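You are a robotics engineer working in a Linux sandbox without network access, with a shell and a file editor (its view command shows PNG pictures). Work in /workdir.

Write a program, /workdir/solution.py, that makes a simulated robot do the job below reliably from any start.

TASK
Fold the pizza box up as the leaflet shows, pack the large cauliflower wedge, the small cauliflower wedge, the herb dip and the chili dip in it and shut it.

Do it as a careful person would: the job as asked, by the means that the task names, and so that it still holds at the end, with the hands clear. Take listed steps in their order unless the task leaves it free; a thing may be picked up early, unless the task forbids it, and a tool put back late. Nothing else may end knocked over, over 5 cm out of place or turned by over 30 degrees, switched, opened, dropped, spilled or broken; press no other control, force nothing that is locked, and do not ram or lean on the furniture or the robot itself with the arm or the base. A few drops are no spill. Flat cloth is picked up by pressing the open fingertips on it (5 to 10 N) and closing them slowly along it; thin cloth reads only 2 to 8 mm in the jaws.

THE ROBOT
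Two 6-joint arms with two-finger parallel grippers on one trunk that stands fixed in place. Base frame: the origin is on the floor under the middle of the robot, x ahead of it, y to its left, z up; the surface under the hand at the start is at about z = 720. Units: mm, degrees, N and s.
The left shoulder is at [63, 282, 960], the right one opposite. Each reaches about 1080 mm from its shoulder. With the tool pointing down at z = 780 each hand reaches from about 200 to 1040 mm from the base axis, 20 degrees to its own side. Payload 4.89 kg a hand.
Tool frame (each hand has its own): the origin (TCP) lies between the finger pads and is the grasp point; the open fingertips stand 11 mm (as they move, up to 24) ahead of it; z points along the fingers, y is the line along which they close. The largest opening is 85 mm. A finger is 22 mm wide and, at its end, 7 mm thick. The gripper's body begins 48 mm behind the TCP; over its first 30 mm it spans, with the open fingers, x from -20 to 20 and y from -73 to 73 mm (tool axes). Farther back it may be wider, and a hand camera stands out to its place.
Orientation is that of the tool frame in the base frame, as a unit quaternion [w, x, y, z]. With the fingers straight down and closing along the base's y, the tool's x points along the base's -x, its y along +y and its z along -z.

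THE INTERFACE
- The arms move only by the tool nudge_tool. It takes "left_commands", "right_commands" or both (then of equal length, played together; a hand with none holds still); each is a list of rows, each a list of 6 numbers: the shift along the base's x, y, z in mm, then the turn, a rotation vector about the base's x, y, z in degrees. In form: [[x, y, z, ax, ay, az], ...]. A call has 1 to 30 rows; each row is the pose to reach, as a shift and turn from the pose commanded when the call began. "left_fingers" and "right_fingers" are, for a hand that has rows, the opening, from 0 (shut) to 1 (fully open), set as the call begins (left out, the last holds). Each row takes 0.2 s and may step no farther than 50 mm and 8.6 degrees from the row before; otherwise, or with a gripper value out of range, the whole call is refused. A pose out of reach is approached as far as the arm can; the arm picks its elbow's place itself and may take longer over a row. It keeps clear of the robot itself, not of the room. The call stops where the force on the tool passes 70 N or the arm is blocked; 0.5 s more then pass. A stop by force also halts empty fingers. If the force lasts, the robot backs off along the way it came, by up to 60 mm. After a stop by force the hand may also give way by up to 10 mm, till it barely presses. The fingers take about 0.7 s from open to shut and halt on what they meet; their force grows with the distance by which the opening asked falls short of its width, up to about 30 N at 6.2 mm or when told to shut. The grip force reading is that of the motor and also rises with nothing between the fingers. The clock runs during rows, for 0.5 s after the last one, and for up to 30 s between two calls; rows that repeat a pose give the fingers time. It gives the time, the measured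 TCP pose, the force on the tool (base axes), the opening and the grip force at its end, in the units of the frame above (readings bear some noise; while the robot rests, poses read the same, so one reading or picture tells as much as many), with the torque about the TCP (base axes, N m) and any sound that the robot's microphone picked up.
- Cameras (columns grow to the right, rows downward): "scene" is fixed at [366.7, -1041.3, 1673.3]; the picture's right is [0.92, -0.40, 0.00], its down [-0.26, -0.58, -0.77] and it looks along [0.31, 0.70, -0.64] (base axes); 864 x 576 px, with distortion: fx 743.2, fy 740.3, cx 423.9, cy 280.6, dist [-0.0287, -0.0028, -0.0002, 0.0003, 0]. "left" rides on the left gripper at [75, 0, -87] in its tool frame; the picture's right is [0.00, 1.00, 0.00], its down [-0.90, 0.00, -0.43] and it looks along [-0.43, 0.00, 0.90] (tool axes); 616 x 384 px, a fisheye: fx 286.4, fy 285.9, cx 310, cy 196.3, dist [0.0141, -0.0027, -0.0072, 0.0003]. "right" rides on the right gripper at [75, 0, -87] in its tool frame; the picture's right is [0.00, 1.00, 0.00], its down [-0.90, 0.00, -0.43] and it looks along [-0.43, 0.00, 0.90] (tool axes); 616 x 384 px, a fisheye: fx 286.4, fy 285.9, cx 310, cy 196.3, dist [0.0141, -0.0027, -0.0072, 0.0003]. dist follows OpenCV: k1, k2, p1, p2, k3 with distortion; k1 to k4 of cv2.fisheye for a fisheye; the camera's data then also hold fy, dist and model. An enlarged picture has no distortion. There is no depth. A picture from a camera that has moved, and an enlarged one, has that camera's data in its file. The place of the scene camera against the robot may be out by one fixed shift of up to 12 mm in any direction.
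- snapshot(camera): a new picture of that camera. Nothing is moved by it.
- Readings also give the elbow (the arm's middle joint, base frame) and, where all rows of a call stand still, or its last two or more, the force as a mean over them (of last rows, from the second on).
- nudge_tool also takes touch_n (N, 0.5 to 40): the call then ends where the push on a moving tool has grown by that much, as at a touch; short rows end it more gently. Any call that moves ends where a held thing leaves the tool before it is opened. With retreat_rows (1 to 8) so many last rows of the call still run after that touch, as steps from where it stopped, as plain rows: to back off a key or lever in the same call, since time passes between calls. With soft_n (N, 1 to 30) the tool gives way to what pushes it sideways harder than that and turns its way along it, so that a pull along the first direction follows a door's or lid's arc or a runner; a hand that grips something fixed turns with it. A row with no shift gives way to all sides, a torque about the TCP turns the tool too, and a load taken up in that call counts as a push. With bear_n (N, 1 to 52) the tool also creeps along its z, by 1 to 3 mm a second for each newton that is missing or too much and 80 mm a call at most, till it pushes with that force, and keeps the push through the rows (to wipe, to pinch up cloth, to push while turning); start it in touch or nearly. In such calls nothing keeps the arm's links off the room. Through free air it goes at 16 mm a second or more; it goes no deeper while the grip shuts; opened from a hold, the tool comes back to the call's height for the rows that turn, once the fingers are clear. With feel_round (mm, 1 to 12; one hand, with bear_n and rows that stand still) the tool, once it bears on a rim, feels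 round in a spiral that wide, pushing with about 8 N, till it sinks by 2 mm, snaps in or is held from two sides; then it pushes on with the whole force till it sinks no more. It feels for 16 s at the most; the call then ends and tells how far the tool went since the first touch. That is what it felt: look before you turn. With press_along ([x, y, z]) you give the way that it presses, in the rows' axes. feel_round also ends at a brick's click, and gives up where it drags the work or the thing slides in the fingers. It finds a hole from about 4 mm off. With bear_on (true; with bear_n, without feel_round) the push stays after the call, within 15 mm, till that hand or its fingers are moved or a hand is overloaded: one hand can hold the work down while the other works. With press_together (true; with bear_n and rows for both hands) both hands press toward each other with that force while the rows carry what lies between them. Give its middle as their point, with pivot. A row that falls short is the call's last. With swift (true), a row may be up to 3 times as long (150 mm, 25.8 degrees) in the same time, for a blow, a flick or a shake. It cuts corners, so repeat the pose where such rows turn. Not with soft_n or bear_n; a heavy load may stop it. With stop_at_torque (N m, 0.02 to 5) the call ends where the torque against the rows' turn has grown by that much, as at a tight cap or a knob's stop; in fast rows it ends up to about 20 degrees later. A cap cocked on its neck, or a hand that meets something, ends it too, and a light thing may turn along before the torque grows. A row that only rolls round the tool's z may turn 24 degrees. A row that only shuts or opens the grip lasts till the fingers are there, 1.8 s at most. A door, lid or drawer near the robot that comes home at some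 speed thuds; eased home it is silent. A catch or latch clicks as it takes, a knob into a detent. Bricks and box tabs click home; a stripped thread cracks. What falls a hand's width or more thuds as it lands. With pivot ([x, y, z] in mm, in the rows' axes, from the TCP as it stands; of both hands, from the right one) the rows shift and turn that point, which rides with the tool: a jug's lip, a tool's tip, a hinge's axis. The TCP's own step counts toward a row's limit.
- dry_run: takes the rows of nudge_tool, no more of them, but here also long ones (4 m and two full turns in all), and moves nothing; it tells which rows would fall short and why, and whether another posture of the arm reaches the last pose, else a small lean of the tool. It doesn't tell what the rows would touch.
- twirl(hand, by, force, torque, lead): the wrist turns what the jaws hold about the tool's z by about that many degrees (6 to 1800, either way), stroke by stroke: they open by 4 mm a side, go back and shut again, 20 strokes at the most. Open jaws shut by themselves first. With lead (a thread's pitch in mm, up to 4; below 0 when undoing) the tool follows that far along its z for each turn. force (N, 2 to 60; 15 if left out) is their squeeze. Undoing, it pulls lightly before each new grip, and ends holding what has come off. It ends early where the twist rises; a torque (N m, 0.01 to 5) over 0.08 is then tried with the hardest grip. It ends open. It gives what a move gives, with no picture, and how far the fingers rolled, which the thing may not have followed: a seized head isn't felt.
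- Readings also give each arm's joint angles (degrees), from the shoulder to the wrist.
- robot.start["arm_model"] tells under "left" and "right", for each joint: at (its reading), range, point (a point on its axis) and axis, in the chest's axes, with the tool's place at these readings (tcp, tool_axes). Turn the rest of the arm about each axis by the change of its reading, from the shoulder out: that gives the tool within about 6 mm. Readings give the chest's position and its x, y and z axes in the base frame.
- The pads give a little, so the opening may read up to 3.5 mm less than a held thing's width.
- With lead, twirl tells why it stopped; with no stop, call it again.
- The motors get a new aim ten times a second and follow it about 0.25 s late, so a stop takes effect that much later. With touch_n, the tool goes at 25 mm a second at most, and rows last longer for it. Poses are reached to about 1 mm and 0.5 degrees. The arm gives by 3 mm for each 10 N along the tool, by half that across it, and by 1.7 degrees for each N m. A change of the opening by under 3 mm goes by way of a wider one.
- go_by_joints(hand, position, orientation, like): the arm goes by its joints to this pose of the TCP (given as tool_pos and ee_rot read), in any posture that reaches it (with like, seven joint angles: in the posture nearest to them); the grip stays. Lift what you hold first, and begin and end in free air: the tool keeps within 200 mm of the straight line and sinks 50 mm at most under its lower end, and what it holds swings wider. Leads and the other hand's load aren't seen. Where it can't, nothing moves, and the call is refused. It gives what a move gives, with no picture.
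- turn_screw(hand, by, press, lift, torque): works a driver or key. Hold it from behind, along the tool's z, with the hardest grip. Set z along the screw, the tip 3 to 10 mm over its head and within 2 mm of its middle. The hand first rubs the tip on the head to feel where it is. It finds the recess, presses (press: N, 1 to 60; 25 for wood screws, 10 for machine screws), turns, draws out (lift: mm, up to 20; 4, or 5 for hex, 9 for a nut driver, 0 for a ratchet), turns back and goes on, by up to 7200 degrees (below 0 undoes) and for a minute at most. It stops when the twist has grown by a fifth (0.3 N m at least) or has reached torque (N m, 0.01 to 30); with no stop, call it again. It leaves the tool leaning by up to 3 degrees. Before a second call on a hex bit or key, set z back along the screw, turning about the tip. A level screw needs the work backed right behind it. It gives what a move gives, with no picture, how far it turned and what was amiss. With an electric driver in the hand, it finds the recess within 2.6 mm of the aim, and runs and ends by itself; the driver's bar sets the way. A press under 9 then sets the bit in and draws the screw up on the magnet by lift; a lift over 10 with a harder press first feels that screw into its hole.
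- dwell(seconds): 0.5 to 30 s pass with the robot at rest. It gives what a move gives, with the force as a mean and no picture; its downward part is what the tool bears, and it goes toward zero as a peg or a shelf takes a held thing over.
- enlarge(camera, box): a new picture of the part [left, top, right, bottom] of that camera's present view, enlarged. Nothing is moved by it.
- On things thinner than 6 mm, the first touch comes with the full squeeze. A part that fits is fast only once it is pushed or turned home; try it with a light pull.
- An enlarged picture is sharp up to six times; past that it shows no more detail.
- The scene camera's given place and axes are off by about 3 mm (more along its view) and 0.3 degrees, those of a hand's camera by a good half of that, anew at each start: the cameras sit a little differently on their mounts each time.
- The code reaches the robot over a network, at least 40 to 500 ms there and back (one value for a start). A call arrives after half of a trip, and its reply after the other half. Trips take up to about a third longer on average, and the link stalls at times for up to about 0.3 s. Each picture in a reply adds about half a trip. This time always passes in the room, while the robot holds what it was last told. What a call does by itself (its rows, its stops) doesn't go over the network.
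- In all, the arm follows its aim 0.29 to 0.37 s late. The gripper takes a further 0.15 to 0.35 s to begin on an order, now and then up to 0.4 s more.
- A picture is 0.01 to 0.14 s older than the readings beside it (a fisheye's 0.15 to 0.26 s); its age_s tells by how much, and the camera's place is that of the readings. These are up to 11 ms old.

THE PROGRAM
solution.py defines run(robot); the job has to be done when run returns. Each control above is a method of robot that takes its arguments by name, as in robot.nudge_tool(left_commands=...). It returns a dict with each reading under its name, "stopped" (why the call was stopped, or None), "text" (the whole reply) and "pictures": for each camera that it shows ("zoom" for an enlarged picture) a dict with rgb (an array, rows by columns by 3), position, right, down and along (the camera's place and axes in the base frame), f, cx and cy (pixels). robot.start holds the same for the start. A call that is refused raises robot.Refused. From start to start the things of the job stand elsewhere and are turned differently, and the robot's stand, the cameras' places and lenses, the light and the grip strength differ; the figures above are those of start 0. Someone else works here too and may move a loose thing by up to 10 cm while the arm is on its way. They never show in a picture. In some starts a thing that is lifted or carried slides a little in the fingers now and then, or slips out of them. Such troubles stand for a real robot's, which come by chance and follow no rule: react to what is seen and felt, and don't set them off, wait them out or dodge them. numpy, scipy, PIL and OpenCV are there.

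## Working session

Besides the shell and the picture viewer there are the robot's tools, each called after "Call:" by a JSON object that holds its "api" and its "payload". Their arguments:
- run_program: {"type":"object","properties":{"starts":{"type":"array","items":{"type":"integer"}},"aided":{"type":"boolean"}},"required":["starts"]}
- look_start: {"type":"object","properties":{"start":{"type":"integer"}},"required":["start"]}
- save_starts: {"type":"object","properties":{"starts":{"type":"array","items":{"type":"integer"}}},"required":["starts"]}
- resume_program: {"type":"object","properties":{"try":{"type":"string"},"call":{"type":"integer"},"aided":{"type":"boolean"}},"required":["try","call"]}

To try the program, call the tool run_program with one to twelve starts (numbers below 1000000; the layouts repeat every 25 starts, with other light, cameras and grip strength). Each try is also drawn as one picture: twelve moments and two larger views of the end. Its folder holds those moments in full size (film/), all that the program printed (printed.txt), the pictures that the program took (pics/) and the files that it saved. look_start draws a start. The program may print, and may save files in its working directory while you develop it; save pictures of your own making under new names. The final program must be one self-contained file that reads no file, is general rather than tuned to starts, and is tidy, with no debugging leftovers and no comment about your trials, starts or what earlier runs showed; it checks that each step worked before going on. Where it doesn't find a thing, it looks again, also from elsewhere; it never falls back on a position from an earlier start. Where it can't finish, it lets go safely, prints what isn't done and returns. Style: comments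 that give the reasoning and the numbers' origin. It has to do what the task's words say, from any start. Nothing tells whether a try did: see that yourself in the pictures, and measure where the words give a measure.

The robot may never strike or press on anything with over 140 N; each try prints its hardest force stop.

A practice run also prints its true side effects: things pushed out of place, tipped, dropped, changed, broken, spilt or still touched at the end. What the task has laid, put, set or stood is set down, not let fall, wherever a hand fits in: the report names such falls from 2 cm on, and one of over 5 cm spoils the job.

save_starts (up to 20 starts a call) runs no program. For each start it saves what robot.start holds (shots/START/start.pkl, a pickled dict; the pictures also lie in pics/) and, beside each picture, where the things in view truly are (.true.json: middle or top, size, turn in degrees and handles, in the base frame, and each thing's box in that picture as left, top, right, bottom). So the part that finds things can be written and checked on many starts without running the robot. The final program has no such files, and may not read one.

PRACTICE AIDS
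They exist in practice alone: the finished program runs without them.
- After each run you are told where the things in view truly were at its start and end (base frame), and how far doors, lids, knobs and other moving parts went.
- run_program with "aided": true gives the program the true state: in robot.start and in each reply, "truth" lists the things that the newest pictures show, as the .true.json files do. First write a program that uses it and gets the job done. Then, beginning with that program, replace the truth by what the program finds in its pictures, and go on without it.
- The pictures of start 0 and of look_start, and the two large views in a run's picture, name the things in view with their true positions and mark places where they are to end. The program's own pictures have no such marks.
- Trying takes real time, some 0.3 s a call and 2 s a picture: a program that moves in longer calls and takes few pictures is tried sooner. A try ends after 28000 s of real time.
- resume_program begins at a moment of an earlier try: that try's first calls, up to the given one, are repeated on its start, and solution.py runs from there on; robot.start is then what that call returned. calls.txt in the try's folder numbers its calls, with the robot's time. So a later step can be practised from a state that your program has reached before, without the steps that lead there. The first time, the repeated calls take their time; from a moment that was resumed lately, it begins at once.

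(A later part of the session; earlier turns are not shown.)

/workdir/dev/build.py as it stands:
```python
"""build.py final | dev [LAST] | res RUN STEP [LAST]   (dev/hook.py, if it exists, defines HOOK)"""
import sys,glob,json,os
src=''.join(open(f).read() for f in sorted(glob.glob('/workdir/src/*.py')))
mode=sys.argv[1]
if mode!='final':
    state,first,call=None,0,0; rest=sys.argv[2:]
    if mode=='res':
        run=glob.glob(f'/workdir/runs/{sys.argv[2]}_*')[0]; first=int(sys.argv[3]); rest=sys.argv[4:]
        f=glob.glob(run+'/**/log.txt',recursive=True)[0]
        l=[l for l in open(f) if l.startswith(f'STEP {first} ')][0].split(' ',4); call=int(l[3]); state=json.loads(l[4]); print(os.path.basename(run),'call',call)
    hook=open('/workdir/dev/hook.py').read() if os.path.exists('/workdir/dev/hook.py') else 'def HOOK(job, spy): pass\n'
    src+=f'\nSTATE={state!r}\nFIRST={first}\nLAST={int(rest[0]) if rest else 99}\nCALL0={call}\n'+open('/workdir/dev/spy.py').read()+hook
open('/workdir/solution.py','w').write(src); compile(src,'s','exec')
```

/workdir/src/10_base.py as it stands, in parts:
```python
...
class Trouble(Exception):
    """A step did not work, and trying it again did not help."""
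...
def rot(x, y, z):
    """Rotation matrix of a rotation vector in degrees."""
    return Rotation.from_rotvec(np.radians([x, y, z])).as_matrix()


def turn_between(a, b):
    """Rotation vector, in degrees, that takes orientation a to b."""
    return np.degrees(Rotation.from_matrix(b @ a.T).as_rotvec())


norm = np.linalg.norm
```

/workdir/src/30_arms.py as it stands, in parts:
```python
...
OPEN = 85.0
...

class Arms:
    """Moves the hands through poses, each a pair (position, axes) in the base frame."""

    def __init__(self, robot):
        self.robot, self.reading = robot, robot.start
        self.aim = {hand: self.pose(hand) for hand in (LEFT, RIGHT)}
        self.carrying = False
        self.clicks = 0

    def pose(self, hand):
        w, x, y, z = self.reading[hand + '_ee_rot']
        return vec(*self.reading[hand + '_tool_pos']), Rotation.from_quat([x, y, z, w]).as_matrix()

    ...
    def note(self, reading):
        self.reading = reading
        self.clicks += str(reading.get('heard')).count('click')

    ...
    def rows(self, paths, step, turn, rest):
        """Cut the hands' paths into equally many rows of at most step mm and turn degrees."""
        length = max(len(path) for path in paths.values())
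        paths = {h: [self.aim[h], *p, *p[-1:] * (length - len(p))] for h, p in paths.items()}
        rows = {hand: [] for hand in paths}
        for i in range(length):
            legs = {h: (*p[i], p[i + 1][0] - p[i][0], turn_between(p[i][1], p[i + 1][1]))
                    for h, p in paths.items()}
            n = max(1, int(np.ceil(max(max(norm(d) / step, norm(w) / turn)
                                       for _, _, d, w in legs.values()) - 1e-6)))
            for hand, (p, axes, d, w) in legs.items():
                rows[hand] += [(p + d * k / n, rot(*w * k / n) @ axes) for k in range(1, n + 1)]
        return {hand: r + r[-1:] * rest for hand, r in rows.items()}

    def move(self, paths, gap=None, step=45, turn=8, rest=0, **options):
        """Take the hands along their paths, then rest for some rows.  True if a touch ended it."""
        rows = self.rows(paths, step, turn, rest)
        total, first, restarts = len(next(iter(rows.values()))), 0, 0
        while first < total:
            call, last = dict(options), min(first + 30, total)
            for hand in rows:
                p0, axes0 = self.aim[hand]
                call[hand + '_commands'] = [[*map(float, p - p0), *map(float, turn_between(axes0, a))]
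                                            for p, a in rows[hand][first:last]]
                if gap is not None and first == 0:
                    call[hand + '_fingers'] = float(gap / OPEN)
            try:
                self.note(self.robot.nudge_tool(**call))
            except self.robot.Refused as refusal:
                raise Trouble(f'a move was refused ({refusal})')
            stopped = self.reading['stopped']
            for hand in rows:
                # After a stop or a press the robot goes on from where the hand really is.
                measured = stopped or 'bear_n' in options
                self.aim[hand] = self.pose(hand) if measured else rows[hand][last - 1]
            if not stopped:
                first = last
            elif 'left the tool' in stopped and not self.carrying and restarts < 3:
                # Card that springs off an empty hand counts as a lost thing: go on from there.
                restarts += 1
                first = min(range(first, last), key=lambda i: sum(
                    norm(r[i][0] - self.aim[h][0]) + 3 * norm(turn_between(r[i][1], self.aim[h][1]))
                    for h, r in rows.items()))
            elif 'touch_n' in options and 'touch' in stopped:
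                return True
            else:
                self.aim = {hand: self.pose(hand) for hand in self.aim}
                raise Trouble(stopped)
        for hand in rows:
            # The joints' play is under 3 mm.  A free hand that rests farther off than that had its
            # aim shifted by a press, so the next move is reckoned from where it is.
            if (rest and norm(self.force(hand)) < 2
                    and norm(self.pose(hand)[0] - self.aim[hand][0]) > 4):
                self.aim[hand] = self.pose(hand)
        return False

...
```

Call:
{"api": "run_program", "payload": {"starts": [8], "aided": true}}

```text
start 8: the program ran to its end; ended at 43 s after 15 calls; force stops 0; side effects: none; picture: runs/046_start8/film.png
truly, at the start (base frame, mm): pizza box middle [807.0, 50.0, 721.0], turned 164.0 degrees; large cauliflower wedge middle [875.0, 363.0, 734.0], turned 87.0 degrees; pizza box inside top [807.0, 48.0, 723.0], turned 164.0 degrees; small cauliflower wedge middle [787.0, 369.0, 734.0], turned -93.0 degrees; herb dip middle [968.0, 319.0, 734.0], turned 87.0 degrees; chili dip middle [972.0, 400.0, 734.0], turned 87.0 degrees; pizza box right lid wing middle [620.0, -174.0, 721.0], turned to 0.0 degrees (shut 90.0, open 0.0); pizza box right back ear middle [647.0, -42.0, 721.0], turned to 0.0 degrees (shut 90.0, open 0.0); pizza box right front ear middle [720.0, 213.0, 721.0], turned to -0.0 degrees (shut 90.0, open 0.0); door lever middle [539.0, 722.0, 1021.0], turned to -0.0 degrees (shut 0.0, open 40.0); pizza box lid middle [735.0, -203.0, 721.0], turned to 0.0 degrees (shut 90.0, open 0.0); pizza box back wall middle [771.0, -79.0, 721.0], turned to -0.0 degrees (shut 90.0, open 0.0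); pizza box right side middle [683.0, 85.0, 721.0], turned to 0.0 degrees (shut 90.0, open 0.0); pizza box lid flap middle [701.0, -323.0, 721.0], turned to 0.0 degrees (shut 90.0, open 0.0); small sheet pan middle [880.0, 364.0, 725.0], turned 87.0 degrees; pizza box inner wall middle [861.0, 238.0, 721.0], turned to -0.0 degrees (shut 90.0, open 0.0)
truly, at the end (base frame, mm): pizza box middle [807.0, 50.0, 721.0], turned 164.0 degrees; large cauliflower wedge middle [875.0, 363.0, 734.0], turned 87.0 degrees; pizza box inside top [807.0, 48.0, 723.0], turned 164.0 degrees; small cauliflower wedge middle [787.0, 369.0, 734.0], turned -93.0 degrees; herb dip middle [968.0, 319.0, 734.0], turned 87.0 degrees; chili dip middle [972.0, 400.0, 734.0], turned 87.0 degrees; pizza box right front ear middle [720.0, 213.0, 721.0], turned to -0.0 degrees (shut 90.0, open 0.0); pizza box right side middle [683.0, 85.0, 721.0], turned to 0.0 degrees (shut 90.0, open 0.0); pizza box inner wall middle [861.0, 238.0, 721.0], turned to -0.0 degrees (shut 90.0, open 0.0); pizza box wall top middle [853.0, 209.0, 721.0], turned to -0.0 degrees (shut 90.0, open 0.0); small sheet pan middle [880.0, 364.0, 725.0], turned 87.0 degrees; pizza box front wall middle [844.0, 179.0, 721.0], turned to -0.0 degrees (shut 90.0, open 0.0); pizza box right lid wing middle [620.0, -174.0, 721.0], turned to 0.0 degrees (shut 90.0, open 0.0); pizza box right back ear middle [647.0, -42.0, 721.0], turned to 0.0 degrees (shut 90.0, open 0.0); pizza box lid middle [735.0, -203.0, 721.0], turned to 0.0 degrees (shut 90.0, open 0.0); pizza box back wall middle [771.0, -79.0, 721.0], turned to -0.0 degrees (shut 90.0, open 0.0)
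truly, parts that move: pizza box right lid wing turns from 90 (shut) to 0 (open) degrees: 0 at the start, 0 to 0 on the way, 0 at the end; pizza box right back ear turns from 90 (shut) to 0 (open) degrees: 0 at the start, 0 to 0 on the way, 0 at the end; pizza box right front ear turns from 90 (shut) to 0 (open) degrees: -0 at the start, -0 to -0 on the way, -0 at the end; door lever turns from 0 (shut) to 40 (open) degrees: -0 at the start, -0 to -0 on the way, -0 at the end; pizza box lid turns from 90 (shut) to 0 (open) degrees: 0 at the start, 0 to 0 on the way, 0 at the end; pizza box back wall turns from 90 (shut) to 0 (open) degrees: -0 at the start, -0 to -0 on the way, -0 at the end; pizza box right side turns from 90 (shut) to 0 (open) degrees: 0 at the start, 0 to 0 on the way, 0 at the end; pizza box lid flap turns from 90 (shut) to 0 (open) degrees: 0 at the start, 0 to 0 on the way, 0 at the end
Could not lay the blank out: stopped in row 11 (left hand): the force on the tool changed by as much as was asked; the commanded pose now lies on the row's line, as far along as the tool got.
Could not lay the blank out: stopped in row 11 (left hand): the force on the tool changed by as much as was asked; the commanded pose now lies on the row's line, as far along as the tool got.
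Could not lay the blank out: stopped in row 11 (left hand): the force on the tool changed by as much as was asked; the commanded pose now lies on the row's line, as far along as the tool got.
FAILED lay the blank out
```

```bash
cd /workdir; cut -c1-260 runs/046_start8/log.txt | grep -v '^STEP'; cat dev/lib.py
```

```text
      SEEN  [803.7  48.5 -16. ] [542 555] 
#1 3s over<find_edge<set_out L[-333.7 184.8  39.5] e[0.2 -0.4 1. ] F[-0.7 -0.2 0.4] g0.0 
#2 5s find_edge<set_out L[-334.7 185.2  15.4] e[-0.8 -0.1 -0.1] F[-1.1 0.1 0.3] g0.0 
#3 10s find_edge<set_out L[-243.1 211.3  15.6] e[-159.1 -45.5  0.1] F[-0.1 -0.8 0.3] g0.0 stopped in row 11 (left hand): the force on the tool changed by as much as was asked; the commanded pose now lies on the row's line, as far along as t
#4 13s grip<let_go L[-243.2 211.3  15.7] e[-0.1 -0.  0.1] F[-0.4 0.4 0.4] g11.8 
#5 14s rise<let_go L[-242.9 212.3 120.1] e[0.1 1. 0.1] F[0.8 -0.4 0.4] g11.8 
      SEEN  [803.7  48.5 -16. ] [542 555] 
#6 18s over<find_edge<set_out L[-333.7 185.4  38.5] e[0.2 0.1 -0. ] F[-1.2 -0.2 0.1] g0.1 
#7 20s find_edge<set_out L[-333.4 185.3  15.6] e[0.5 0.1 0.1] F[-0.5 0.5 -0.4] g0.1 
#8 25s find_edge<set_out L[-243.4 212.  16.2] e[-159.5 -44.8  0.7] F[-1.3 -0.7 -0.5] g0.1 stopped in row 11 (left hand): the force on the tool changed by as much as was asked; the commanded pose now lies on the row's line, as far along as t
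#9 27s grip<let_go L[-243.4 212.  16.3] e[0. 0. 0.1] F[-0. -0.6 0.4] g11.9 
#10 28s rise<let_go L[-244.4 210.2 118.9] e[-1. -1.9 -1.1] F[0.1 -0.4 -1.2] g11.9 
      SEEN  [803.7  48.5 -16. ] [542 555] 
#11 32s over<find_edge<set_out L[-334.8 184.5  39.1] e[-1. -0.8 0.6] F[0.5 -1.1 0.7] g0.1 
#12 34s find_edge<set_out L[-333.3 183.8  14.9] e[0.6 -1.5 -0.6] F[-0. -0.2 0.4] g0.1 
#13 39s find_edge<set_out L[-243.  210.7  15.2] e[-159.1 -46.1  -0.3] F[-0.2 -0.2 0.5] g0.1 stopped in row 11 (left hand): the force on the tool changed by as much as was asked; the commanded pose now lies on the row's line, as far along as t
#14 41s grip<let_go L[-243.  210.7  15.2] e[0. 0. 0.] F[0. -0.8 -0.4] g12.0 
#15 43s rise<let_go L[-243.3 209.9 119.8] e[-0.3 -0.8 -0.2] F[0.5 -0.2 -0.5] g12.0 
import numpy as np
import cv2
from scipy.spatial.transform import Rotation as Rot

DOWN = np.diag([-1.0, 1.0, -1.0])
def rv(v): return Rot.from_rotvec(np.radians(np.asarray(v, float))).as_matrix()
def rvec(R): return np.degrees(Rot.from_matrix(R).as_rotvec())
def quat(q): return Rot.from_quat([q[1], q[2], q[3], q[0]]).as_matrix()
def A(*x): return np.array(x, float)
np.set_printoptions(precision=1, suppress=True, linewidth=200)

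class Halt(Exception): pass
class Rig:
    def __init__(s, robot):
        s.robot = robot; s.r = robot.start; s.cmd = {}; s.open = {}
        for h in ('left', 'right'):
            s.sync(h); s.open[h] = s.r[h+'_finger_gap']/85
        s.o = A(0,0,720); s.B = np.eye(3); s.n = 0; s.carry = False
    def pose(s, h): return np.array(s.r[h+'_tool_pos']), quat(s.r[h+'_ee_rot'])
    def force(s, h): return s.B.T @ np.array(s.r[h+'_contact_force'])
    def sync(s, h): s.cmd[h] = s.pose(h)
    def frame(s, x, y, yaw): s.o = A(x, y, 720); s.B = rv([0,0,yaw])
    def P(s, p, yaw=0, lean=(0,0), at=(0,0,0)):
        """box-frame point p of tool point at; lean = direction (u,v) the body leans to, in degrees"""
        R = s.B @ rv([-lean[1], lean[0], 0]) @ rv([0,0,yaw]) @ DOWN
        return s.o + s.B @ A(*p) - R @ A(*at), R
    def loc(s, h, at=(0,0,0)):
        p, R = s.pose(h); return s.B.T @ (p + R @ A(*at) - s.o)
    def go(s, left=None, right=None, lf=None, rf=None, step=45, turn=8, hold=0, **kw):
        paths = {h: p for h, p in (('left', left), ('right', right)) if p is not None}
        paths = {h: [s.cmd[h]] + (p if isinstance(p, list) else [p]) for h, p in paths.items()}
        m = max(len(p) for p in paths.values())
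        for p in paths.values(): p += [p[-1]] * (m - len(p))
        rows = {h: [] for h in paths}
        for i in range(1, m):
            n = 1
            for p in paths.values():
                n = max(n, int(np.ceil(np.linalg.norm(p[i][0]-p[i-1][0])/step - 1e-6)), int(np.ceil(np.linalg.norm(rvec(p[i][1] @ p[i-1][1].T))/turn - 1e-6)))
            for h, p in paths.items():
                w = rvec(p[i][1] @ p[i-1][1].T)
                for k in range(1, n+1):
                    rows[h].append((p[i-1][0] + (p[i][0]-p[i-1][0])*k/n, rv(w*k/n) @ p[i-1][1]))
        for h in rows: rows[h] += [rows[h][-1]] * hold
        N = len(next(iter(rows.values()))); a = 0; tries = 0
        while a < N:
            args = dict(kw)
            for h, f in (('left', lf), ('right', rf)):
                if h not in rows: continue
                p0, R0 = s.cmd[h]
                args[h+'_commands'] = [[float(x) for x in (*(p-p0), *rvec(R @ R0.T))] for p, R in rows[h][a:a+30]]
                if f is not None and a == 0: args[h+'_fingers'] = float(f); s.open[h] = f
            s.r = s.robot.nudge_tool(**args); s.n += 1
            if s.r.get('heard'): print('   SOUND', s.r['heard'])
            for h in rows:
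                if s.r['stopped'] or 'bear_n' in kw or 'soft_n' in kw: s.sync(h)
                else: s.cmd[h] = rows[h][a:a+30][-1]
            if s.r['stopped']:
                if 'left the tool' in s.r['stopped'] and not s.carry and tries < 3:
                    tries += 1
                    k = min(range(a, min(N, a+30)), key=lambda i: sum(np.linalg.norm(rows[h][i][0]-s.cmd[h][0]) + 3*np.linalg.norm(rvec(rows[h][i][1]@s.cmd[h][1].T)) for h in rows))
                    a = k; continue
                if 'touch_n' not in kw: print('STOP', s.r['stopped']); raise Halt()
                return False
            a += 30
        return True
    def shift(s, h, d):
        p, R = s.cmd[h]; return p + s.B @ A(*d), R
    def truth(s, cams=('scene',)):
        T = {}
        for c in cams:
            r = s.robot.snapshot(camera=c); s.n += 1
            for t in r['truth']: T[t['name'].replace('pizza box ', '')] = t
        s.T = T
        return T
    def refr(s, T=None):
        b = (T or s.T)['pizza box']; s.frame(b['centre'][0], b['centre'][1], b['yaw'] - 180)
    def show(s, tag, cams=('scene',)):
        T = s.truth(cams); b = T.get('pizza box', {})
        prev=getattr(s,'prev',{}); s.prev={**prev,**{n:t['now'] for n,t in T.items() if 'now' in t}}
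        ab = lambda n: ''.join(w[0] for w in n.split()).upper() + ('d' if n == 'lid' else '')
        print(f"#{s.n} t={s.r['t']:.0f} {tag}: box {b.get('centre')} {b.get('yaw')} tilt {b.get('tilt')} |", ' '.join(f"{ab(n)}={t['now']:.1f}" for n, t in sorted(T.items()) if 'now' in t and 'door' not in n and abs(t['now']-prev.get(n,0)) > 0.6))
    def st(s, h, at=(0,0,0), tag=''):
        p, R = s.pose(h)
        print(f"   {tag} {h} at {s.loc(h, at)} err {s.B.T@(p-s.cmd[h][0])} {np.linalg.norm(rvec(R@s.cmd[h][1].T)):.1f}deg F {s.force(h)} gap {s.r[h+'_finger_gap']}", (s.r['stopped'] or '')[:16], s.r.get('heard') or '')
def begin(robot):
    g = Rig(robot)
    g.T = {t['name'].replace('pizza box ', ''): t for t in robot.start['truth']} if 'truth' in robot.start else {}
    if 'pizza box' not in g.T: g.truth()
    g.refr(); return g
def hold(g, h, p, yaw, lean, n=30, f=1):
    key = 'lf' if h == 'left' else 'rf'
    tip = (0,0,11 if f == 1 else 23.5)
    g.go(**{h: g.P((p[0],p[1],14), yaw, lean, at=tip), key: f}, hold=1)
    g.go(**{h: g.shift(h,(0,0,-20))}, touch_n=3, step=3)
    g.go(**{h: g.cmd[h]}, bear_n=n, bear_on=True, hold=6, press_along=[0,0,-1])
def turn(g, pose, pt, axis, deg, follow=1.0, at=(0,0,0)):
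    """pose after its point `at` is swung about a box-frame line; the tool turns by the share follow"""
    c = g.o + g.B @ A(*pt); a = g.B @ A(*axis)
    q = pose[0] + pose[1] @ A(*at)
    R = rv(a*deg*follow) @ pose[1]
    return c + rv(a*deg) @ (q - c) - R @ A(*at), R
```

```bash
cd /workdir; python3 - <<'E'
p='src/30_arms.py'; s=open(p).read()
old=s[s.index("        rows = self.rows(paths, step, turn, rest)\n"):s.index("        for hand in rows:\n            # The joints' play")]
new='''        rows = self.rows(paths, step, turn, rest)
        total, first, restarts = len(next(iter(rows.values()))), 0, 0
        while first < total:
            call, last, before = dict(options), min(first + 30, total), dict(self.aim)
            for hand in rows:
                p0, axes0 = before[hand]
                call[hand + '_commands'] = [[*map(float, p - p0), *map(float, turn_between(axes0, a))]
                                            for p, a in rows[hand][first:last]]
                if gap is not None and first == 0:
                    call[hand + '_fingers'] = float(gap / OPEN)
            try:
                self.note(self.robot.nudge_tool(**call))
            except self.robot.Refused as refusal:
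                raise Trouble(f'a move was refused ({refusal})')
            stopped = self.reading['stopped']
            for hand in rows:
                # After a stop or a press the robot goes on from where the hand really is.
                measured = stopped or 'bear_n' in options
                self.aim[hand] = self.pose(hand) if measured else rows[hand][last - 1]
            if not stopped:
                first = last
            elif 'as much as was asked' in stopped:
                # After a touch it goes on from the nearest point of the path.
                for hand in rows:
                    self.aim[hand] = nearest([before[hand]] + rows[hand][first:last], self.pose(hand))
                return True
            elif 'left the tool' in stopped and not self.carrying and restarts < 3:
                # Card that springs off an empty hand counts as a lost thing: go on from there.
                restarts += 1
                first = min(range(first, last),
                            key=lambda i: sum(apart(r[i], self.aim[h]) for h, r in rows.items()))
            else:
                self.aim = {hand: self.pose(hand) for hand in self.aim}
                raise Trouble(stopped)
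'''
s=s.replace(old,new)
s=s.replace('''class Arms:
''','''def between(a, b, share):
    return a[0] + share * (b[0] - a[0]), rot(*share * turn_between(a[1], b[1])) @ a[1]


def apart(a, b):
    """Distance of two poses; a degree counts as 3 mm."""
    return norm(a[0] - b[0]) + 3 * norm(turn_between(a[1], b[1]))


def nearest(path, pose):
    """The pose on a path that lies nearest to the given one."""
    def foot(a, b):
        way = b[0] - a[0]
        return between(a, b, np.clip((pose[0] - a[0]) @ way / (way @ way + 1e-9), 0, 1))

    return min(map(foot, path, path[1:]), key=lambda p: apart(p, pose))


class Arms:
''')
s=s.replace('''            legs = {h: (*p[i], p[i + 1][0] - p[i][0], turn_between(p[i][1], p[i + 1][1]))
                    for h, p in paths.items()}
            n = max(1, int(np.ceil(max(max(norm(d) / step, norm(w) / turn)
                                       for _, _, d, w in legs.values()) - 1e-6)))
            for hand, (p, axes, d, w) in legs.items():
                rows[hand] += [(p + d * k / n, rot(*w * k / n) @ axes) for k in range(1, n + 1)]
''','''            legs = {hand: path[i:i + 2] for hand, path in paths.items()}
            n = max(max(norm(b[0] - a[0]) / step, norm(turn_between(a[1], b[1])) / turn)
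                    for a, b in legs.values())
            n = max(1, int(np.ceil(n - 1e-6)))
            for hand, (a, b) in legs.items():
                rows[hand] += [between(a, b, k / n) for k in range(1, n + 1)]
''')
open(p,'w').write(s)
p='dev/spy.py'; s=open(p).read()
s=s.replace("""t += f" {(r['stopped'] or '')[:150]}\"""","""st = r['stopped'] or ''; t += ' TOUCH' if 'as was asked' in st else ' ' + st[:110]""")
open(p,'w').write(s)
E
python3 dev/build.py dev 3
```

```text
(no output)
```

Call:
{"api": "run_program", "payload": {"starts": [8], "aided": true}}

```text
start 8: the program ran to its end; ended at 356 s after 142 calls; force stops 0; side effects: none; picture: runs/047_start8/film.png
truly, at the start (base frame, mm): pizza box middle [807.0, 50.0, 721.0], turned 164.0 degrees; large cauliflower wedge middle [875.0, 363.0, 734.0], turned 87.0 degrees; pizza box inside top [807.0, 48.0, 723.0], turned 164.0 degrees; small cauliflower wedge middle [787.0, 369.0, 734.0], turned -93.0 degrees; herb dip middle [968.0, 319.0, 734.0], turned 87.0 degrees; chili dip middle [972.0, 400.0, 734.0], turned 87.0 degrees; pizza box right lid wing middle [620.0, -174.0, 721.0], turned to 0.0 degrees (shut 90.0, open 0.0); pizza box right back ear middle [647.0, -42.0, 721.0], turned to 0.0 degrees (shut 90.0, open 0.0); pizza box right front ear middle [720.0, 213.0, 721.0], turned to -0.0 degrees (shut 90.0, open 0.0); door lever middle [539.0, 722.0, 1021.0], turned to -0.0 degrees (shut 0.0, open 40.0); pizza box lid middle [735.0, -203.0, 721.0], turned to 0.0 degrees (shut 90.0, open 0.0); pizza box back wall middle [771.0, -79.0, 721.0], turned to -0.0 degrees (shut 90.0, open 0.0); pizza box right side middle [683.0, 85.0, 721.0], turned to 0.0 degrees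 (shut 90.0, open 0.0); pizza box lid flap middle [701.0, -323.0, 721.0], turned to 0.0 degrees (shut 90.0, open 0.0); small sheet pan middle [880.0, 364.0, 725.0], turned 87.0 degrees; pizza box inner wall middle [861.0, 238.0, 721.0], turned to -0.0 degrees (shut 90.0, open 0.0)
truly, at the end (base frame, mm): pizza box middle [725.0, -69.0, 722.0], turned 179.0 degrees; large cauliflower wedge middle [875.0, 363.0, 734.0], turned 87.0 degrees; pizza box inside top [725.0, -71.0, 723.0], turned 179.0 degrees; small cauliflower wedge middle [787.0, 369.0, 734.0], turned -93.0 degrees; herb dip middle [968.0, 319.0, 734.0], turned 87.0 degrees; chili dip middle [972.0, 400.0, 734.0], turned 87.0 degrees; pizza box wall top middle [726.0, 34.0, 776.0], turned to 94.9 degrees (shut 90.0, open 0.0); pizza box left back ear middle [796.0, -175.0, 749.0], turned to 86.2 degrees (shut 90.0, open 0.0); pizza box front wall middle [726.0, 37.0, 749.0], turned to 89.5 degrees (shut 90.0, open 0.0); pizza box inner wall middle [726.0, 30.0, 749.0], turned to 84.4 degrees (shut 90.0, open 0.0); pizza box back wall middle [724.0, -204.0, 722.0], turned to -0.1 degrees (shut 90.0, open 0.0); pizza box right back ear middle [652.0, -174.0, 749.0], turned to 86.2 degrees (shut 90.0, open 0.0); pizza box right front ear middle [654.0, 35.0, 749.0], turned to 89.6 degrees (shut 90.0, open 0.0); pizza box lid middle [722.0, -333.0, 721.0], turned to 0.1 degrees (shut 90.0, open 0.0); pizza box left lid wing middle [841.0, -338.0, 722.0], turned to 0.5 degrees (shut 90.0, open 0.0); pizza box left side middle [826.0, -70.0, 749.0], turned to 89.8 degrees (shut 90.0, open 0.0)
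truly, parts that move: pizza box right lid wing turns from 90 (shut) to 0 (open) degrees: 0 at the start, 0 to 0.1 on the way, 0.1 at the end; pizza box right back ear turns from 90 (shut) to 0 (open) degrees: 0 at the start, -24.4 to 146.9 on the way, 86.2 at the end; pizza box right front ear turns from 90 (shut) to 0 (open) degrees: -0 at the start, -24.4 to 149.8 on the way, 89.6 at the end; door lever turns from 0 (shut) to 40 (open) degrees: -0 at the start, -0 to -0 on the way, -0 at the end; pizza box lid turns from 90 (shut) to 0 (open) degrees: 0 at the start, -0.2 to 0.1 on the way, 0.1 at the end; pizza box back wall turns from 90 (shut) to 0 (open) degrees: -0 at the start, -1.3 to 0.4 on the way, -0.1 at the end; pizza box right side turns from 90 (shut) to 0 (open) degrees: 0 at the start, 0 to 145.1 on the way, 89.8 at the end; pizza box lid flap turns from 90 (shut) to 0 (open) degrees: 0 at the start, 0 to 0.3 on the way, 0.3 at the end
ok
```

```bash
cd /workdir; cut -c1-170 runs/047_start8/log.txt | grep -v '^STEP'
```

```text
      SEEN  [803.7  48.5 -16. ] [542 555] 
#1 3s over<find_edge<set_out L[-333.5 184.3  39.9] e[0.4 -1.  1.4] F[-0.7 -0.2 0.4] g0.0 
#2 6s find_edge<set_out L[-334.1 185.6  15.5] e[-0.2 0.4 -0. ] F[-1.1 0.1 0.3] g0.0 
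#3 11s find_edge<set_out L[-243.1 211.1  15.6] e[-159.2 -45.8  0.1] F[-0.2 -0.8 0.1] g0.0 TOUCH
#4 12s find_edge<set_out L[-257.7 212.4  16.8] e[0.4 1.2 1.3] F[0.2 0.5 0. ] g0.0 
#5 14s look<set_out R[-38.5 -160.9 234.7] e[0.2 -0.9 -0.3] F[0. -0.8 0.3] g85.1 
#6 0s picture<look<set_out
      TRUE box [807.0, 50.0, 721.0] -16 tilt 0 |  large c([875.0, 363.0, 734.0], 87.0, 0) small c([787.0, 369.0, 734.0], -93.0, 0) herb di([968.0, 319.0, 734.0], 87.0, 0)
      SEEN  [804.2  48.6 -15.9] [310 318] 
#7 16s rise<slide<settle L[-258.9 210.9 120.2] e[-0.7 -0.6 0.2] F[0.7 0.3 0.2] g0.0 
#8 21s slide<settle<set_out L[0.5 52.6 33.3] e[0.5 0.8 0.6] F[-0.2 -0.2 -0.1] g54.9 R[-0.4 -252.7  34.5] e[-0.4 0.8 0.9] F[0.7 -0.9 -0.1] g55.4 
#9 23s feel<slide<settle L[-0. 52. 25.5] e[-0.  0.2 12.8] F[0.9 0.2 0. ] g54.9 TOUCH
#10 25s feel<slide<settle R[-0.2 -253.5  24.5] e[-0.2 -0. 10.9] F[-0.1 0.4 -0.6] g55.4 TOUCH
#11 26s slide<settle<set_out L[-0. 52. 25.1] e[-0.  0.2 6.6] F[-1.3 -1.2 10.5] g55.6 R[ 0.2 -253.6  23.8] e[0.2 -0.1 6.3] F[-3.4 -2.9 13.3] g56.4 
#12 30s slide<settle<set_out L[-61.3 -90.6 24.8] e[1. 1.7 6.3] F[0.6 3.1 9.7] g56.0 R[20.6 -384.6  23.1] e[-0.6 1.3 5.6] F[-1.5 3.1 9.6] g56.4 
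#13 32s slide<settle<set_out L[-0.4 51. 29.8] e[-0.4 -0.8 -8.7] F[-0.3 0.  0.4] g55.2 R[-1. -253.1  28.8] e[-1.  0.3 -8.7] F[0.2 0.1 -1.1] g55.3 stopped in row 2 (right h
#14 33s slide<settle<set_out L[-1.1 52.3 38.8] e[-1.1 0.5 0.3] F[-0.6 0. -0.1] g55.2 R[-0.5 -253.5  36.9] e[-0.5 -0.1 -0.6] F[0.8 -0.4 -0.5] g55.3 
#15 34s rise<look<settle L[0.6 53.8 120.5] e[0.6 2. 0.5] F[-0.5 0.4 -0.4] g55.2 R[-0.6 -253.5 119.5] e[-0.6 -0.1 -0.5] F[0.3 0.1 -0.8] g55.3 
#16 37s look<settle<set_out L[1.7 128.6 236.1] e[1.7 -1.4 1.1] F[-0.1 -0.1 -0.3] g85.1 R[ 0.7 -291.9 232.7] e[0.7 -1.9 -2.3] F[-1. -0.2 0.5] g85.1 
#17 0s picture<look<settle
      TRUE box [734.0, -60.0, 721.0] -4 tilt 0 | LLW=0.7
#18 0s picture<look<settle
      TRUE box [734.0, -60.0, 721.0] -4 tilt 0 | 
      SEEN  [734.1 -62.9  -3.5] [388 470] 
#19 41s slide<settle<set_out L[-0.1 52.7 32.8] e[-0.1 0.9 0.1] F[-0.8 0.2 0.4] g55.2 R[ 0.8 -253.8  35.5] e[0.8 -0.4 1.9] F[0.2 -0.6 -0.4] g55.2 
#20 43s feel<slide<settle L[0.6 52.1 25.3] e[0.6 0.3 12.6] F[-0.8 0.5 0.7] g55.2 TOUCH
#21 45s feel<slide<settle R[ 1. -253.9  24.6] e[1. -0.5 11. ] F[0.1 -0.1 0.2] g55.2 TOUCH
#22 46s slide<settle<set_out L[0.8 52.1 24.8] e[0.8 0.3 6.5] F[-1.8 0.7 12.4] g55.8 R[ 1.2 -253.9  23.7] e[1.2 -0.5 6.1] F[-1.2 -0.3 14.5] g56.1 
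#23 48s slide<settle<set_out L[-15.1 40.4 24.9] e[2.3 1.7 6.6] F[3.2 2.7 9.1] g55.8 R[ 3.1 -264.8  23.5] e[1.6 1.2 5.9] F[-2.  3.8 13.6] g56.1 
#24 50s slide<settle<set_out L[0.3 51.6 32.9] e[0.3 -0.2 -5.4] F[-0.4 0.3 0.4] g55.2 R[ 0.4 -253.8  31. ] e[0.4 -0.4 -6.6] F[0.3 -0.1 0.9] g55.2 stopped in row 2 (right h
#25 51s slide<settle<set_out L[-0.3 50.6 38.6] e[-0.3 -1.2 0.3] F[0.2 -0.1 -1. ] g55.2 R[-0.3 -253.3  38.8] e[-0.3 0.1 1.2] F[-0.2 0.2 0.8] g55.2 
#26 52s rise<look<settle L[-1.6 49. 118.8] e[-1.6 -2.8 -1.2] F[0.1 -0.3 0.2] g55.2 R[-0.1 -252.4 119.7] e[-0.1 1. -0.3] F[-0.3 0.2 -0.8] g55.2 
#27 54s look<settle<set_out L[-0.4 128.9 233.8] e[-0.4 -1.1 -1.2] F[-0.5 -0.7 -0.7] g85.0 R[ 1.8 -290.6 234.4] e[1.8 -0.6 -0.6] F[-0.6 0.3 0.5] g85.2 
#28 0s picture<look<settle
      TRUE box [723.0, -70.0, 722.0] -1 tilt 0 | 
#29 0s picture<look<settle
      TRUE box [723.0, -70.0, 722.0] -1 tilt 0 | 
      SEEN  [722.9 -73.3  -0.8] [400 481] 
#30 57s look<set_out L[-0.1 129.4 234.1] e[-0.1 -0.6 -0.9] F[-0.3 -0.1 0.1] g85.0 R[ 1.4 -290.2 234.2] e[1.4 -0.2 -0.8] F[0.1 0.3 -0.6] g85.2 
#31 0s picture<look<set_out
      TRUE box [723.0, -70.0, 722.0] -1 tilt 0 | 
#32 0s picture<look<set_out
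      TRUE box [723.0, -70.0, 722.0] -1 tilt 0 | 
      SEEN  [723.  -73.2  -0.9] [398 484] 
#33 62s look<set_out L[43. 130.9 234.5] e[1.  0.9 -0.5] F[0.3 -0.2 0.4] g85.0 R[43.7 -159.  235.8] e[1.7 1. 0.8] F[-0.5 -0.7 -0.4] g85.2 
#34 0s picture<look<set_out
      TRUE box [723.0, -70.0, 722.0] -1 tilt 0 | 
#35 0s picture<look<set_out
      TRUE box [723.0, -70.0, 722.0] -1 tilt 0 | 
      SEEN  [719.6 -71.6  -1. ] [482 489] 
      CAL [722.2 -70.7  -1. ] [954 982] [ 0.3  1.7 -1.1] [-0.11, -0.01, 0.02] [1.1 1.7 1.1] [-0.12, 0.06, 0.02]
#36 64s hold<sides R[43.8 -159.6 235.8] e[1. 0.4 0.8] F[0.1 -0.2 -0.7] g85.2 
#37 69s over<hold<sides L[0.4 53.5 34. ] e[0.4 0.1 1. ] F[0.9 -0.6 0.6] g55.1 
#38 71s feel<hold<sides L[0.5 53.6 25.6] e[0.5 0.2 12.6] F[0.5 0.1 0.6] g55.1 TOUCH
#39 74s bear<hold<sides L[1.5 53.4 24.3] e[1.5 0. -1.3] F[-6.1 0.7 38.5] g58.0 
#40 76s look<hold<sides R[43.8 -159.4 235.6] e[1. 0.6 0.6] F[0.2 0. -0.1] g85.2 
#41 0s picture<look<hold
      TRUE box [723.0, -70.0, 721.0] -1 tilt 0 | 
      SEEN  [722.3 -70.7  -1. ] [211 218] 
#42 82s over<bend<crease R[-124.8 -55.  10.2] e[1.3 0. 0.5] F[-0.2 -0.  0.1] g85.2 
#43 86s bend<crease<sides R[-23. -54.6 41.7] e[0.5 0.4 3.5] F[-7.3 -0.6 6.7] g85.7 
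#44 87s bend<crease<sides R[-21. -54.6 39.6] e[0.4 0.4 5.1] F[-8.6 -1.5 9.8] g85.7 
#45 94s wait<bend<crease
#46 96s bend<crease<sides R[-79.9 -55.4 105.1] e[2.3 -0.4 1.8] F[-0.4 0.8 -0.4] g85.3 
#47 97s rise<look<crease R[-80.4 -54.7 121.1] e[1.8 0.3 1.1] F[-0.7 0.3 -0.8] g85.3 
#48 101s look<crease<sides R[43.4 -159.5 235.2] e[0.6 0.5 0.2] F[0.4 -0.2 0.3] g85.3 
#49 0s picture<look<crease
      TRUE box [725.0, -70.0, 721.0] -1 tilt 0 | RBE=-9.7 RFE=-9.8 RS=85.5
      SEEN  [724.6 -70.8  -0.6] [232 235] ear--=-14 ear-+=-14 side-=87
#50 107s over<lift_edge<bend R[123.2 -54.7 23.9] e[1.7 0.3 0.6] F[0.1 0.1 0.6] g85.3 
#51 109s feel<lift_edge<bend R[122. -54.4 13.1] e[0.5 0.6 7.8] F[0. -0.6 1.4] g85.3 TOUCH
#52 110s lift_edge<bend<crease R[115.8 -53.8 13. ] e[1.3 1.2 0.9] F[1. -0.1 0.8] g85.3 
#53 112s lift_edge<bend<crease R[114.6 -53.9 13.1] e[1.6 1.1 1. ] F[2.9 -0.6 2.2] g85.3 
#54 113s lift_edge<bend<crease R[114.3 -54.2 13. ] e[2.8 0.8 0.9] F[8.5 1.7 1. ] g85.7 
#55 114s lift_edge<bend<crease R[114.4 -54.4 12.8] e[4.4 0.6 0.7] F[10.  1.3 1.1] g85.7 
#56 116s lift_edge<bend<crease R[112.9 -55.8 13.1] e[4.4 -0.8 1. ] F[12.6 -0.5 0.3] g85.7 
#57 119s lift_edge<bend<crease R[97.3 -55.8 49.6] e[5.4 -0.8 2.1] F[11.5 -2.1 2.9] g85.7 
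#58 121s bend<crease<sides R[121.3 -54.5 16.2] e[0.8 0.5 0.9] F[-0.1 1.5 -0.3] g85.4 
#59 125s bend<crease<sides R[26.7 -54.8 43. ] e[3.1 0.2 4.8] F[3.5 3. 6.7] g85.9 
#60 126s bend<crease<sides R[24.1 -54.8 38.8] e[4.5 0.2 8.5] F[4.7 0. 13.8] g85.9 
#61 128s bend<crease<sides R[23.2 -54.8 36. ] e[4.6 0.2 8.4] F[6.1 -1.1 14.3] g86.2 
#62 134s wait<bend<crease
#63 136s bend<crease<sides R[83.6 -54.2 102.3] e[1.3 0.8 -1. ] F[0.2 0.5 0.3] g85.0 
#64 138s rise<look<crease R[83.2 -54.8 119.9] e[1.  0.2 -0.1] F[-0.5 -0.4 -0.6] g85.0 
#65 141s look<crease<sides R[40.5 -159.5 235.1] e[0.2 0.5 0.1] F[0.5 -0.7 -1.2] g85.0 
#66 0s picture<look<crease
      TRUE box [724.0, -71.0, 721.0] -1 tilt 0 | LBE=-19.4 LFE=-19.4 LS=88.6
      SEEN  [723.6 -71.4  -1.4] [240 244] ear--=-16 ear-+=-14 side-=87 ear+-=-21 ear++=-21 side+=89
#67 146s over<ear<ears R[-144.5 -140.3  33. ] e[1.  1. -1.3] F[-0.4 -0.8 -0.5] g0.1 
#68 152s ear<ears R[-67.1 -78.5 32.7] e[1.4 1. -0.9] F[0.7 0.4 0.6] g0.1 
#69 159s wait<ear<ears
#70 162s ear<ears R[-62.9 -119.4  33.7] e[1.8 0.7 -0.2] F[-0.4 0.7 -1. ] g0.1 
#71 165s ear<ears R[-130.5 -70.1 108.3] e[0.5 -0.1 -0.2] F[0.4 0.6 -0.6] g0.1 
#72 166s over<ear<ears R[-130.5 -69.9 109.5] e[0.5 0.1 -0.5] F[-0.8 -0.9 -0.2] g0.1 
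#73 171s over<ear<ears R[146.5 -141.  34.9] e[1. 0.3 0.6] F[-0.  0.6 0.7] g0.1 
#74 177s ear<ears R[69.1 -78.4 34.8] e[0.6 1.1 1.2] F[-0.3 0.2 1.4] g0.1 
#75 184s wait<ear<ears
#76 187s ear<ears R[66.3 -119.5  33.2] e[1.6 0.6 -0.7] F[0.3 -0.3 0.6] g0.1 
#77 190s ear<ears R[132.5 -70.8 108. ] e[1.5 -0.8 -0.5] F[0.2 -0.1 -0.3] g0.1 
#78 192s rise<look<ears R[132.3 -71.4 119.2] e[1.3 -1.4 -0.8] F[-0.5 -0.4 -1.1] g0.1 
#79 195s look<ears R[42. -159.  235.1] e[0.6 1. 0.1] F[0.1 -0.1 -1. ] g85.2 
#80 0s picture<look<ears
      TRUE box [725.0, -71.0, 721.0] -1 tilt 0 | LBE=86.4 RBE=86.3
      SEEN  [724.5 -71.   -1.4] [259 263] ear--=87 ear-+=-14 side-=87 ear+-=87 ear++=-22 side+=89
#81 198s rise<hold<ears L[-3.4 53.7 27.9] e[-2.3  0. -20.4] F[0.1 0.4 -0.3] g54.8 stopped in row 4 (left hand): the held thing left the tool; the commanded pose is now th
#82 200s rise<hold<ears L[-0.6 53.1 48.3] e[0.5 -0.6 0. ] F[-0.6 0.5 0. ] g54.8 
#83 202s rise<hold<ears L[0.4 52.4 118.9] e[1.5 -1.3 -1.1] F[-0.2 -0.3 1. ] g54.8 
#84 205s hold<ears L[40. 129.9 233.9] e[-0.5 -0.1 -1.1] F[-0.4 0.7 -0.4] g84.9 
#85 210s over<hold<ears R[0.4 -47.7 33.2] e[0.4 0.7 0.2] F[-0.4 -0.2 0. ] g55.2 
#86 212s feel<hold<ears R[0.6 -47.6 25.7] e[0.6 0.8 12.7] F[-0.3 0.1 2.2] g55.2 TOUCH
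#87 214s bear<hold<ears R[1.6 -47.4 24.4] e[1.6 1. -1.3] F[-7.5 0.1 38.5] g57.5 
#88 217s look<hold<ears L[39.5 130.2 234.7] e[-1.  0.2 -0.3] F[0.3 0.3 -0.1] g84.9 
#89 0s picture<look<hold
      TRUE box [724.0, -71.0, 721.0] -1 tilt 0 | 
      SEEN  [724.  -71.2  -1.2] [236 271] ear-+=-14 side-=87 ear++=-20 side+=90
#90 221s over<ear<ears L[-146.1 142.2  34.1] e[-0.6 0.9 -0.2] F[0. -0.2 -0.2] g0.2 
#91 227s ear<ears L[-69.4 79.5 32.9] e[-1. -0. -0.7] F[1.5 -0.1 0.4] g0.2 
#92 234s wait<ear<ears
#93 237s ear<ears L[-64.8 119.7 33.4] e[-0.1 -0.4 -0.5] F[0.1 -0.5 -0.2] g0.2 
#94 240s ear<ears L[-130.6  69.9 107.6] e[0.4 -0.1 -0.9] F[-1.1 -0.2 -0.1] g0.2 
#95 241s over<ear<ears L[-130.9  69.9 108.8] e[0.1 -0.1 -1.2] F[-0.4 0.6 -0.7] g0.2 
#96 246s over<ear<ears L[144.6 141.4 32.9] e[-0.9 0.1 -1.4] F[0. -0.2 -0.1] g0.2 
#97 252s ear<ears L[68.1 78.9 32.4] e[-0.3 -0.6 -1.2] F[0.  0. -0.5] g0.2 
#98 259s wait<ear<ears
#99 262s ear<ears L[64.6 120.  33.2] e[-0. -0.1 -0.7] F[-0.6 0.6 -0.2] g0.2 
#100 265s ear<ears L[129.1 70.2 106.9] e[-1.9 0.2 -1.6] F[0.4 0. 0.1] g0.2 
#101 266s rise<look<ears L[129.5 70.2 119.2] e[-1.5 0.2 -0.8] F[-0.  0.6 0.2] g0.2 
#102 270s look<ears L[39.9 130.3 234.9] e[-1.1 0.3 -0.1] F[0. -0.1 0.4] g84.3 
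#103 0s picture<look<ears
      TRUE box [724.0, -70.0, 721.0] -1 tilt 0 | LFE=86.7 RFE=88.2
      SEEN  [723.3 -70.7  -0.6] [254 290] ear-+=87 side-=88 ear++=87 side+=90
#104 274s over<lift_edge<front_up L[-0.6 186.  23. ] e[-0.6 -0.6 -0.3] F[-0.4 -0.4 0.4] g84.3 
#105 276s feel<lift_edge<front_up L[0.3 186.4 13.1] e[0.3 -0.2 7.8] F[0.1 -0.4 0.3] g84.3 TOUCH
#106 277s lift_edge<front_up<front L[-0.3 179.1 12.7] e[-0.3 -0.5 0.6] F[0.4 2.2 2.3] g85.3 
#107 279s lift_edge<front_up<front L[-0.3 179.  12.7] e[-0.3 0.9 0.6] F[0.7 4. 2.7] g85.3 
#108 280s lift_edge<front_up<front L[-0.2 178.9 12.5] e[-0.2 2.3 0.4] F[-0.3 7.2 2.6] g85.3 
#109 284s lift_edge<front_up<front L[-0.1 164.6 49.8] e[-0.1 4.6 2.2] F[0.2 11.8 4.8] g85.4 
#110 286s front_up<front L[-0.8 184.7 39.8] e[-0.8 0.2 0.4] F[-0.2 1.8 -0.2] g85.4 
#111 290s front_up<front L[-0.2 69.1 131.6] e[-0.2 -0.6 1. ] F[-1.1 1.2 1.9] g85.4 
#112 292s front_up<front L[-1.4 239.2 111.1] e[-1.4 -0.3 0.3] F[-0.6 0.8 -0.3] g84.9 
#113 294s rise<look<front_up L[-0.5 239.2 149.2] e[-0.5 -0.3 1.3] F[0.6 0. 0. ] g84.9 
#114 296s look<front_up<front L[41.4 129.2 235.2] e[-0.3 -0.8 0.2] F[0.2 0.4 -0.3] g84.9 
#115 0s picture<look<front_up
      TRUE box [724.0, -71.0, 721.0] -1 tilt 0 | FW=39.2 IW=8.5 WT=7.0
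      SEEN  [723.8 -71.3  -0.6] [235 273] side-=88 side+=90 front=37 inner=10
#116 301s front_over<front L[68.2 223.3 51.2] e[0.2 0.1 -1.3] F[-0.  1.  0.8] g53.9 
#117 305s front_over<front L[67.4 114.8 76. ] e[-0.6 1.4 1.6] F[-1.  3.7 2. ] g53.9 
#118 308s front_over<front L[67.7 88.2 52.7] e[-0.3 -0.5 2.3] F[-0.3 0.9 4.4] g54.6 
#119 309s front_over<front L[67.8 91.1 50.1] e[-0.2 -1.2 2.5] F[-0.5 0.5 4.6] g54.6 
#120 311s grip<front_over<front L[68. 91.6 48.9] e[-0. -0.7 1.3] F[-0.  1.2 3.9] g41.7 
#121 313s front_over<front L[68.3 92.4 45.9] e[0.3 -2.9 5.5] F[0.1 -2.4 2.4] g46.0 stopped in row 2 (left hand): the held thing left the tool; the commanded pose is now t
#122 314s front_over<front L[68. 94.6 40.8] e[-0. -0.7 0.4] F[0.1 -1.3 2.5] g42.5 
#123 317s grip<front_over<front L[67.9 94.7 39.5] e[-0.1 -0.6 -0.9] F[0.6 -3.6 -0.1] g31.9 
#124 318s front_over<front L[67.8 98.7 37.7] e[-0.2 -0.  0.9] F[0.4 -1.4 3.3] g31.7 
#125 320s grip<front_over<front L[67.7 97.3 37.7] e[-0.3 -1.4 0.9] F[1.9 -5.3 3. ] g24.1 
#126 321s front_over<front L[67.3 98. 37.6] e[-0.7 -4.7 0.7] F[2.3 -13.4  1.5] g23.5 
#127 324s grip<front_over<front L[67.2 102.7 38.6] e[-0.8 0.  1.7] F[-0.2 -1.3 5. ] g15.3 
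#128 326s front_over<front L[67.7 104.7 38.7] e[-0.3 1.4 1.8] F[-1.3 1.4 4.9] g9.3 
#129 327s front_lock<front R[1.8 -47.  25.5] e[0.2  0. -13.9] F[1.7 2.2 8.1] g54.8 
#130 328s front_lock<front R[-10.7 -48.8 41.8] e[55.4 -146.2 -50.6] F[0.8 -1.5 -1. ] g33.9 stopped in row 3 (right hand): the held thing left the tool; the commanded pose
#131 333s front_lock<front R[-66.8 99.2 93.6] e[-0.7 1.7 1.2] F[-0.6 0.7 -0.3] g0.0 
#132 335s feel<front_lock<front R[-66.  98.1 85.2] e[0.1 0.6 7.8] F[-1.1 -0.3 1.2] g0.0 TOUCH
#133 337s bear<front_lock<front R[-66.  98.  83.7] e[0.1 0.5 -1.5] F[-3.7 -3.1 20.1] g0.0 
#134 339s bear<front_lock<front R[-66.  98.  83.3] e[0.  0. -0.4] F[-5.5 -5.1 31.8] g0.0 HEARD click, click
#135 342s grip<front_lock<front L[68.3 104.7 38.6] e[0.3 1.4 1.7] F[-0.6 0.1 -0.8] g30.0 
#136 344s bear<front_lock<front R[-65.8 98.6 81.9] e[0.2 0.6 -1.4] F[-4.5 -3. 36. ] g0.0 
#137 349s wait<front_lock<front
#138 350s front_lock<front R[-67.4 98.3 93. ] e[-1.6 -0.3 -18.9] F[-1. -0.6 0. ] g0.0 
#139 353s rise<look<front L[69.1 104.1 121.5] e[1.1 0.8 1.5] F[0.4 0.4 -0.4] g30.0 
#140 355s look<front L[42.2 131.5 235.9] e[0.9 1.5 0.9] F[0.2 0.4 -0.3] g85.2 R[40.5 -161.7 215.9] e[-0.7 -1.7 -19.1] F[-0.6 0.1 -0.4] g85.4 
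#141 0s picture<look<front
      TRUE box [725.0, -69.0, 722.0] -1 tilt 0 | FW=89.5 IW=84.4 LFE=89.6 RFE=89.6 WT=94.9
#142 0s picture<look<front
      TRUE box [725.0, -69.0, 722.0] -1 tilt 0 | 
      SEEN  [724.7 -69.1  -0.6] [590 602] front=90
```

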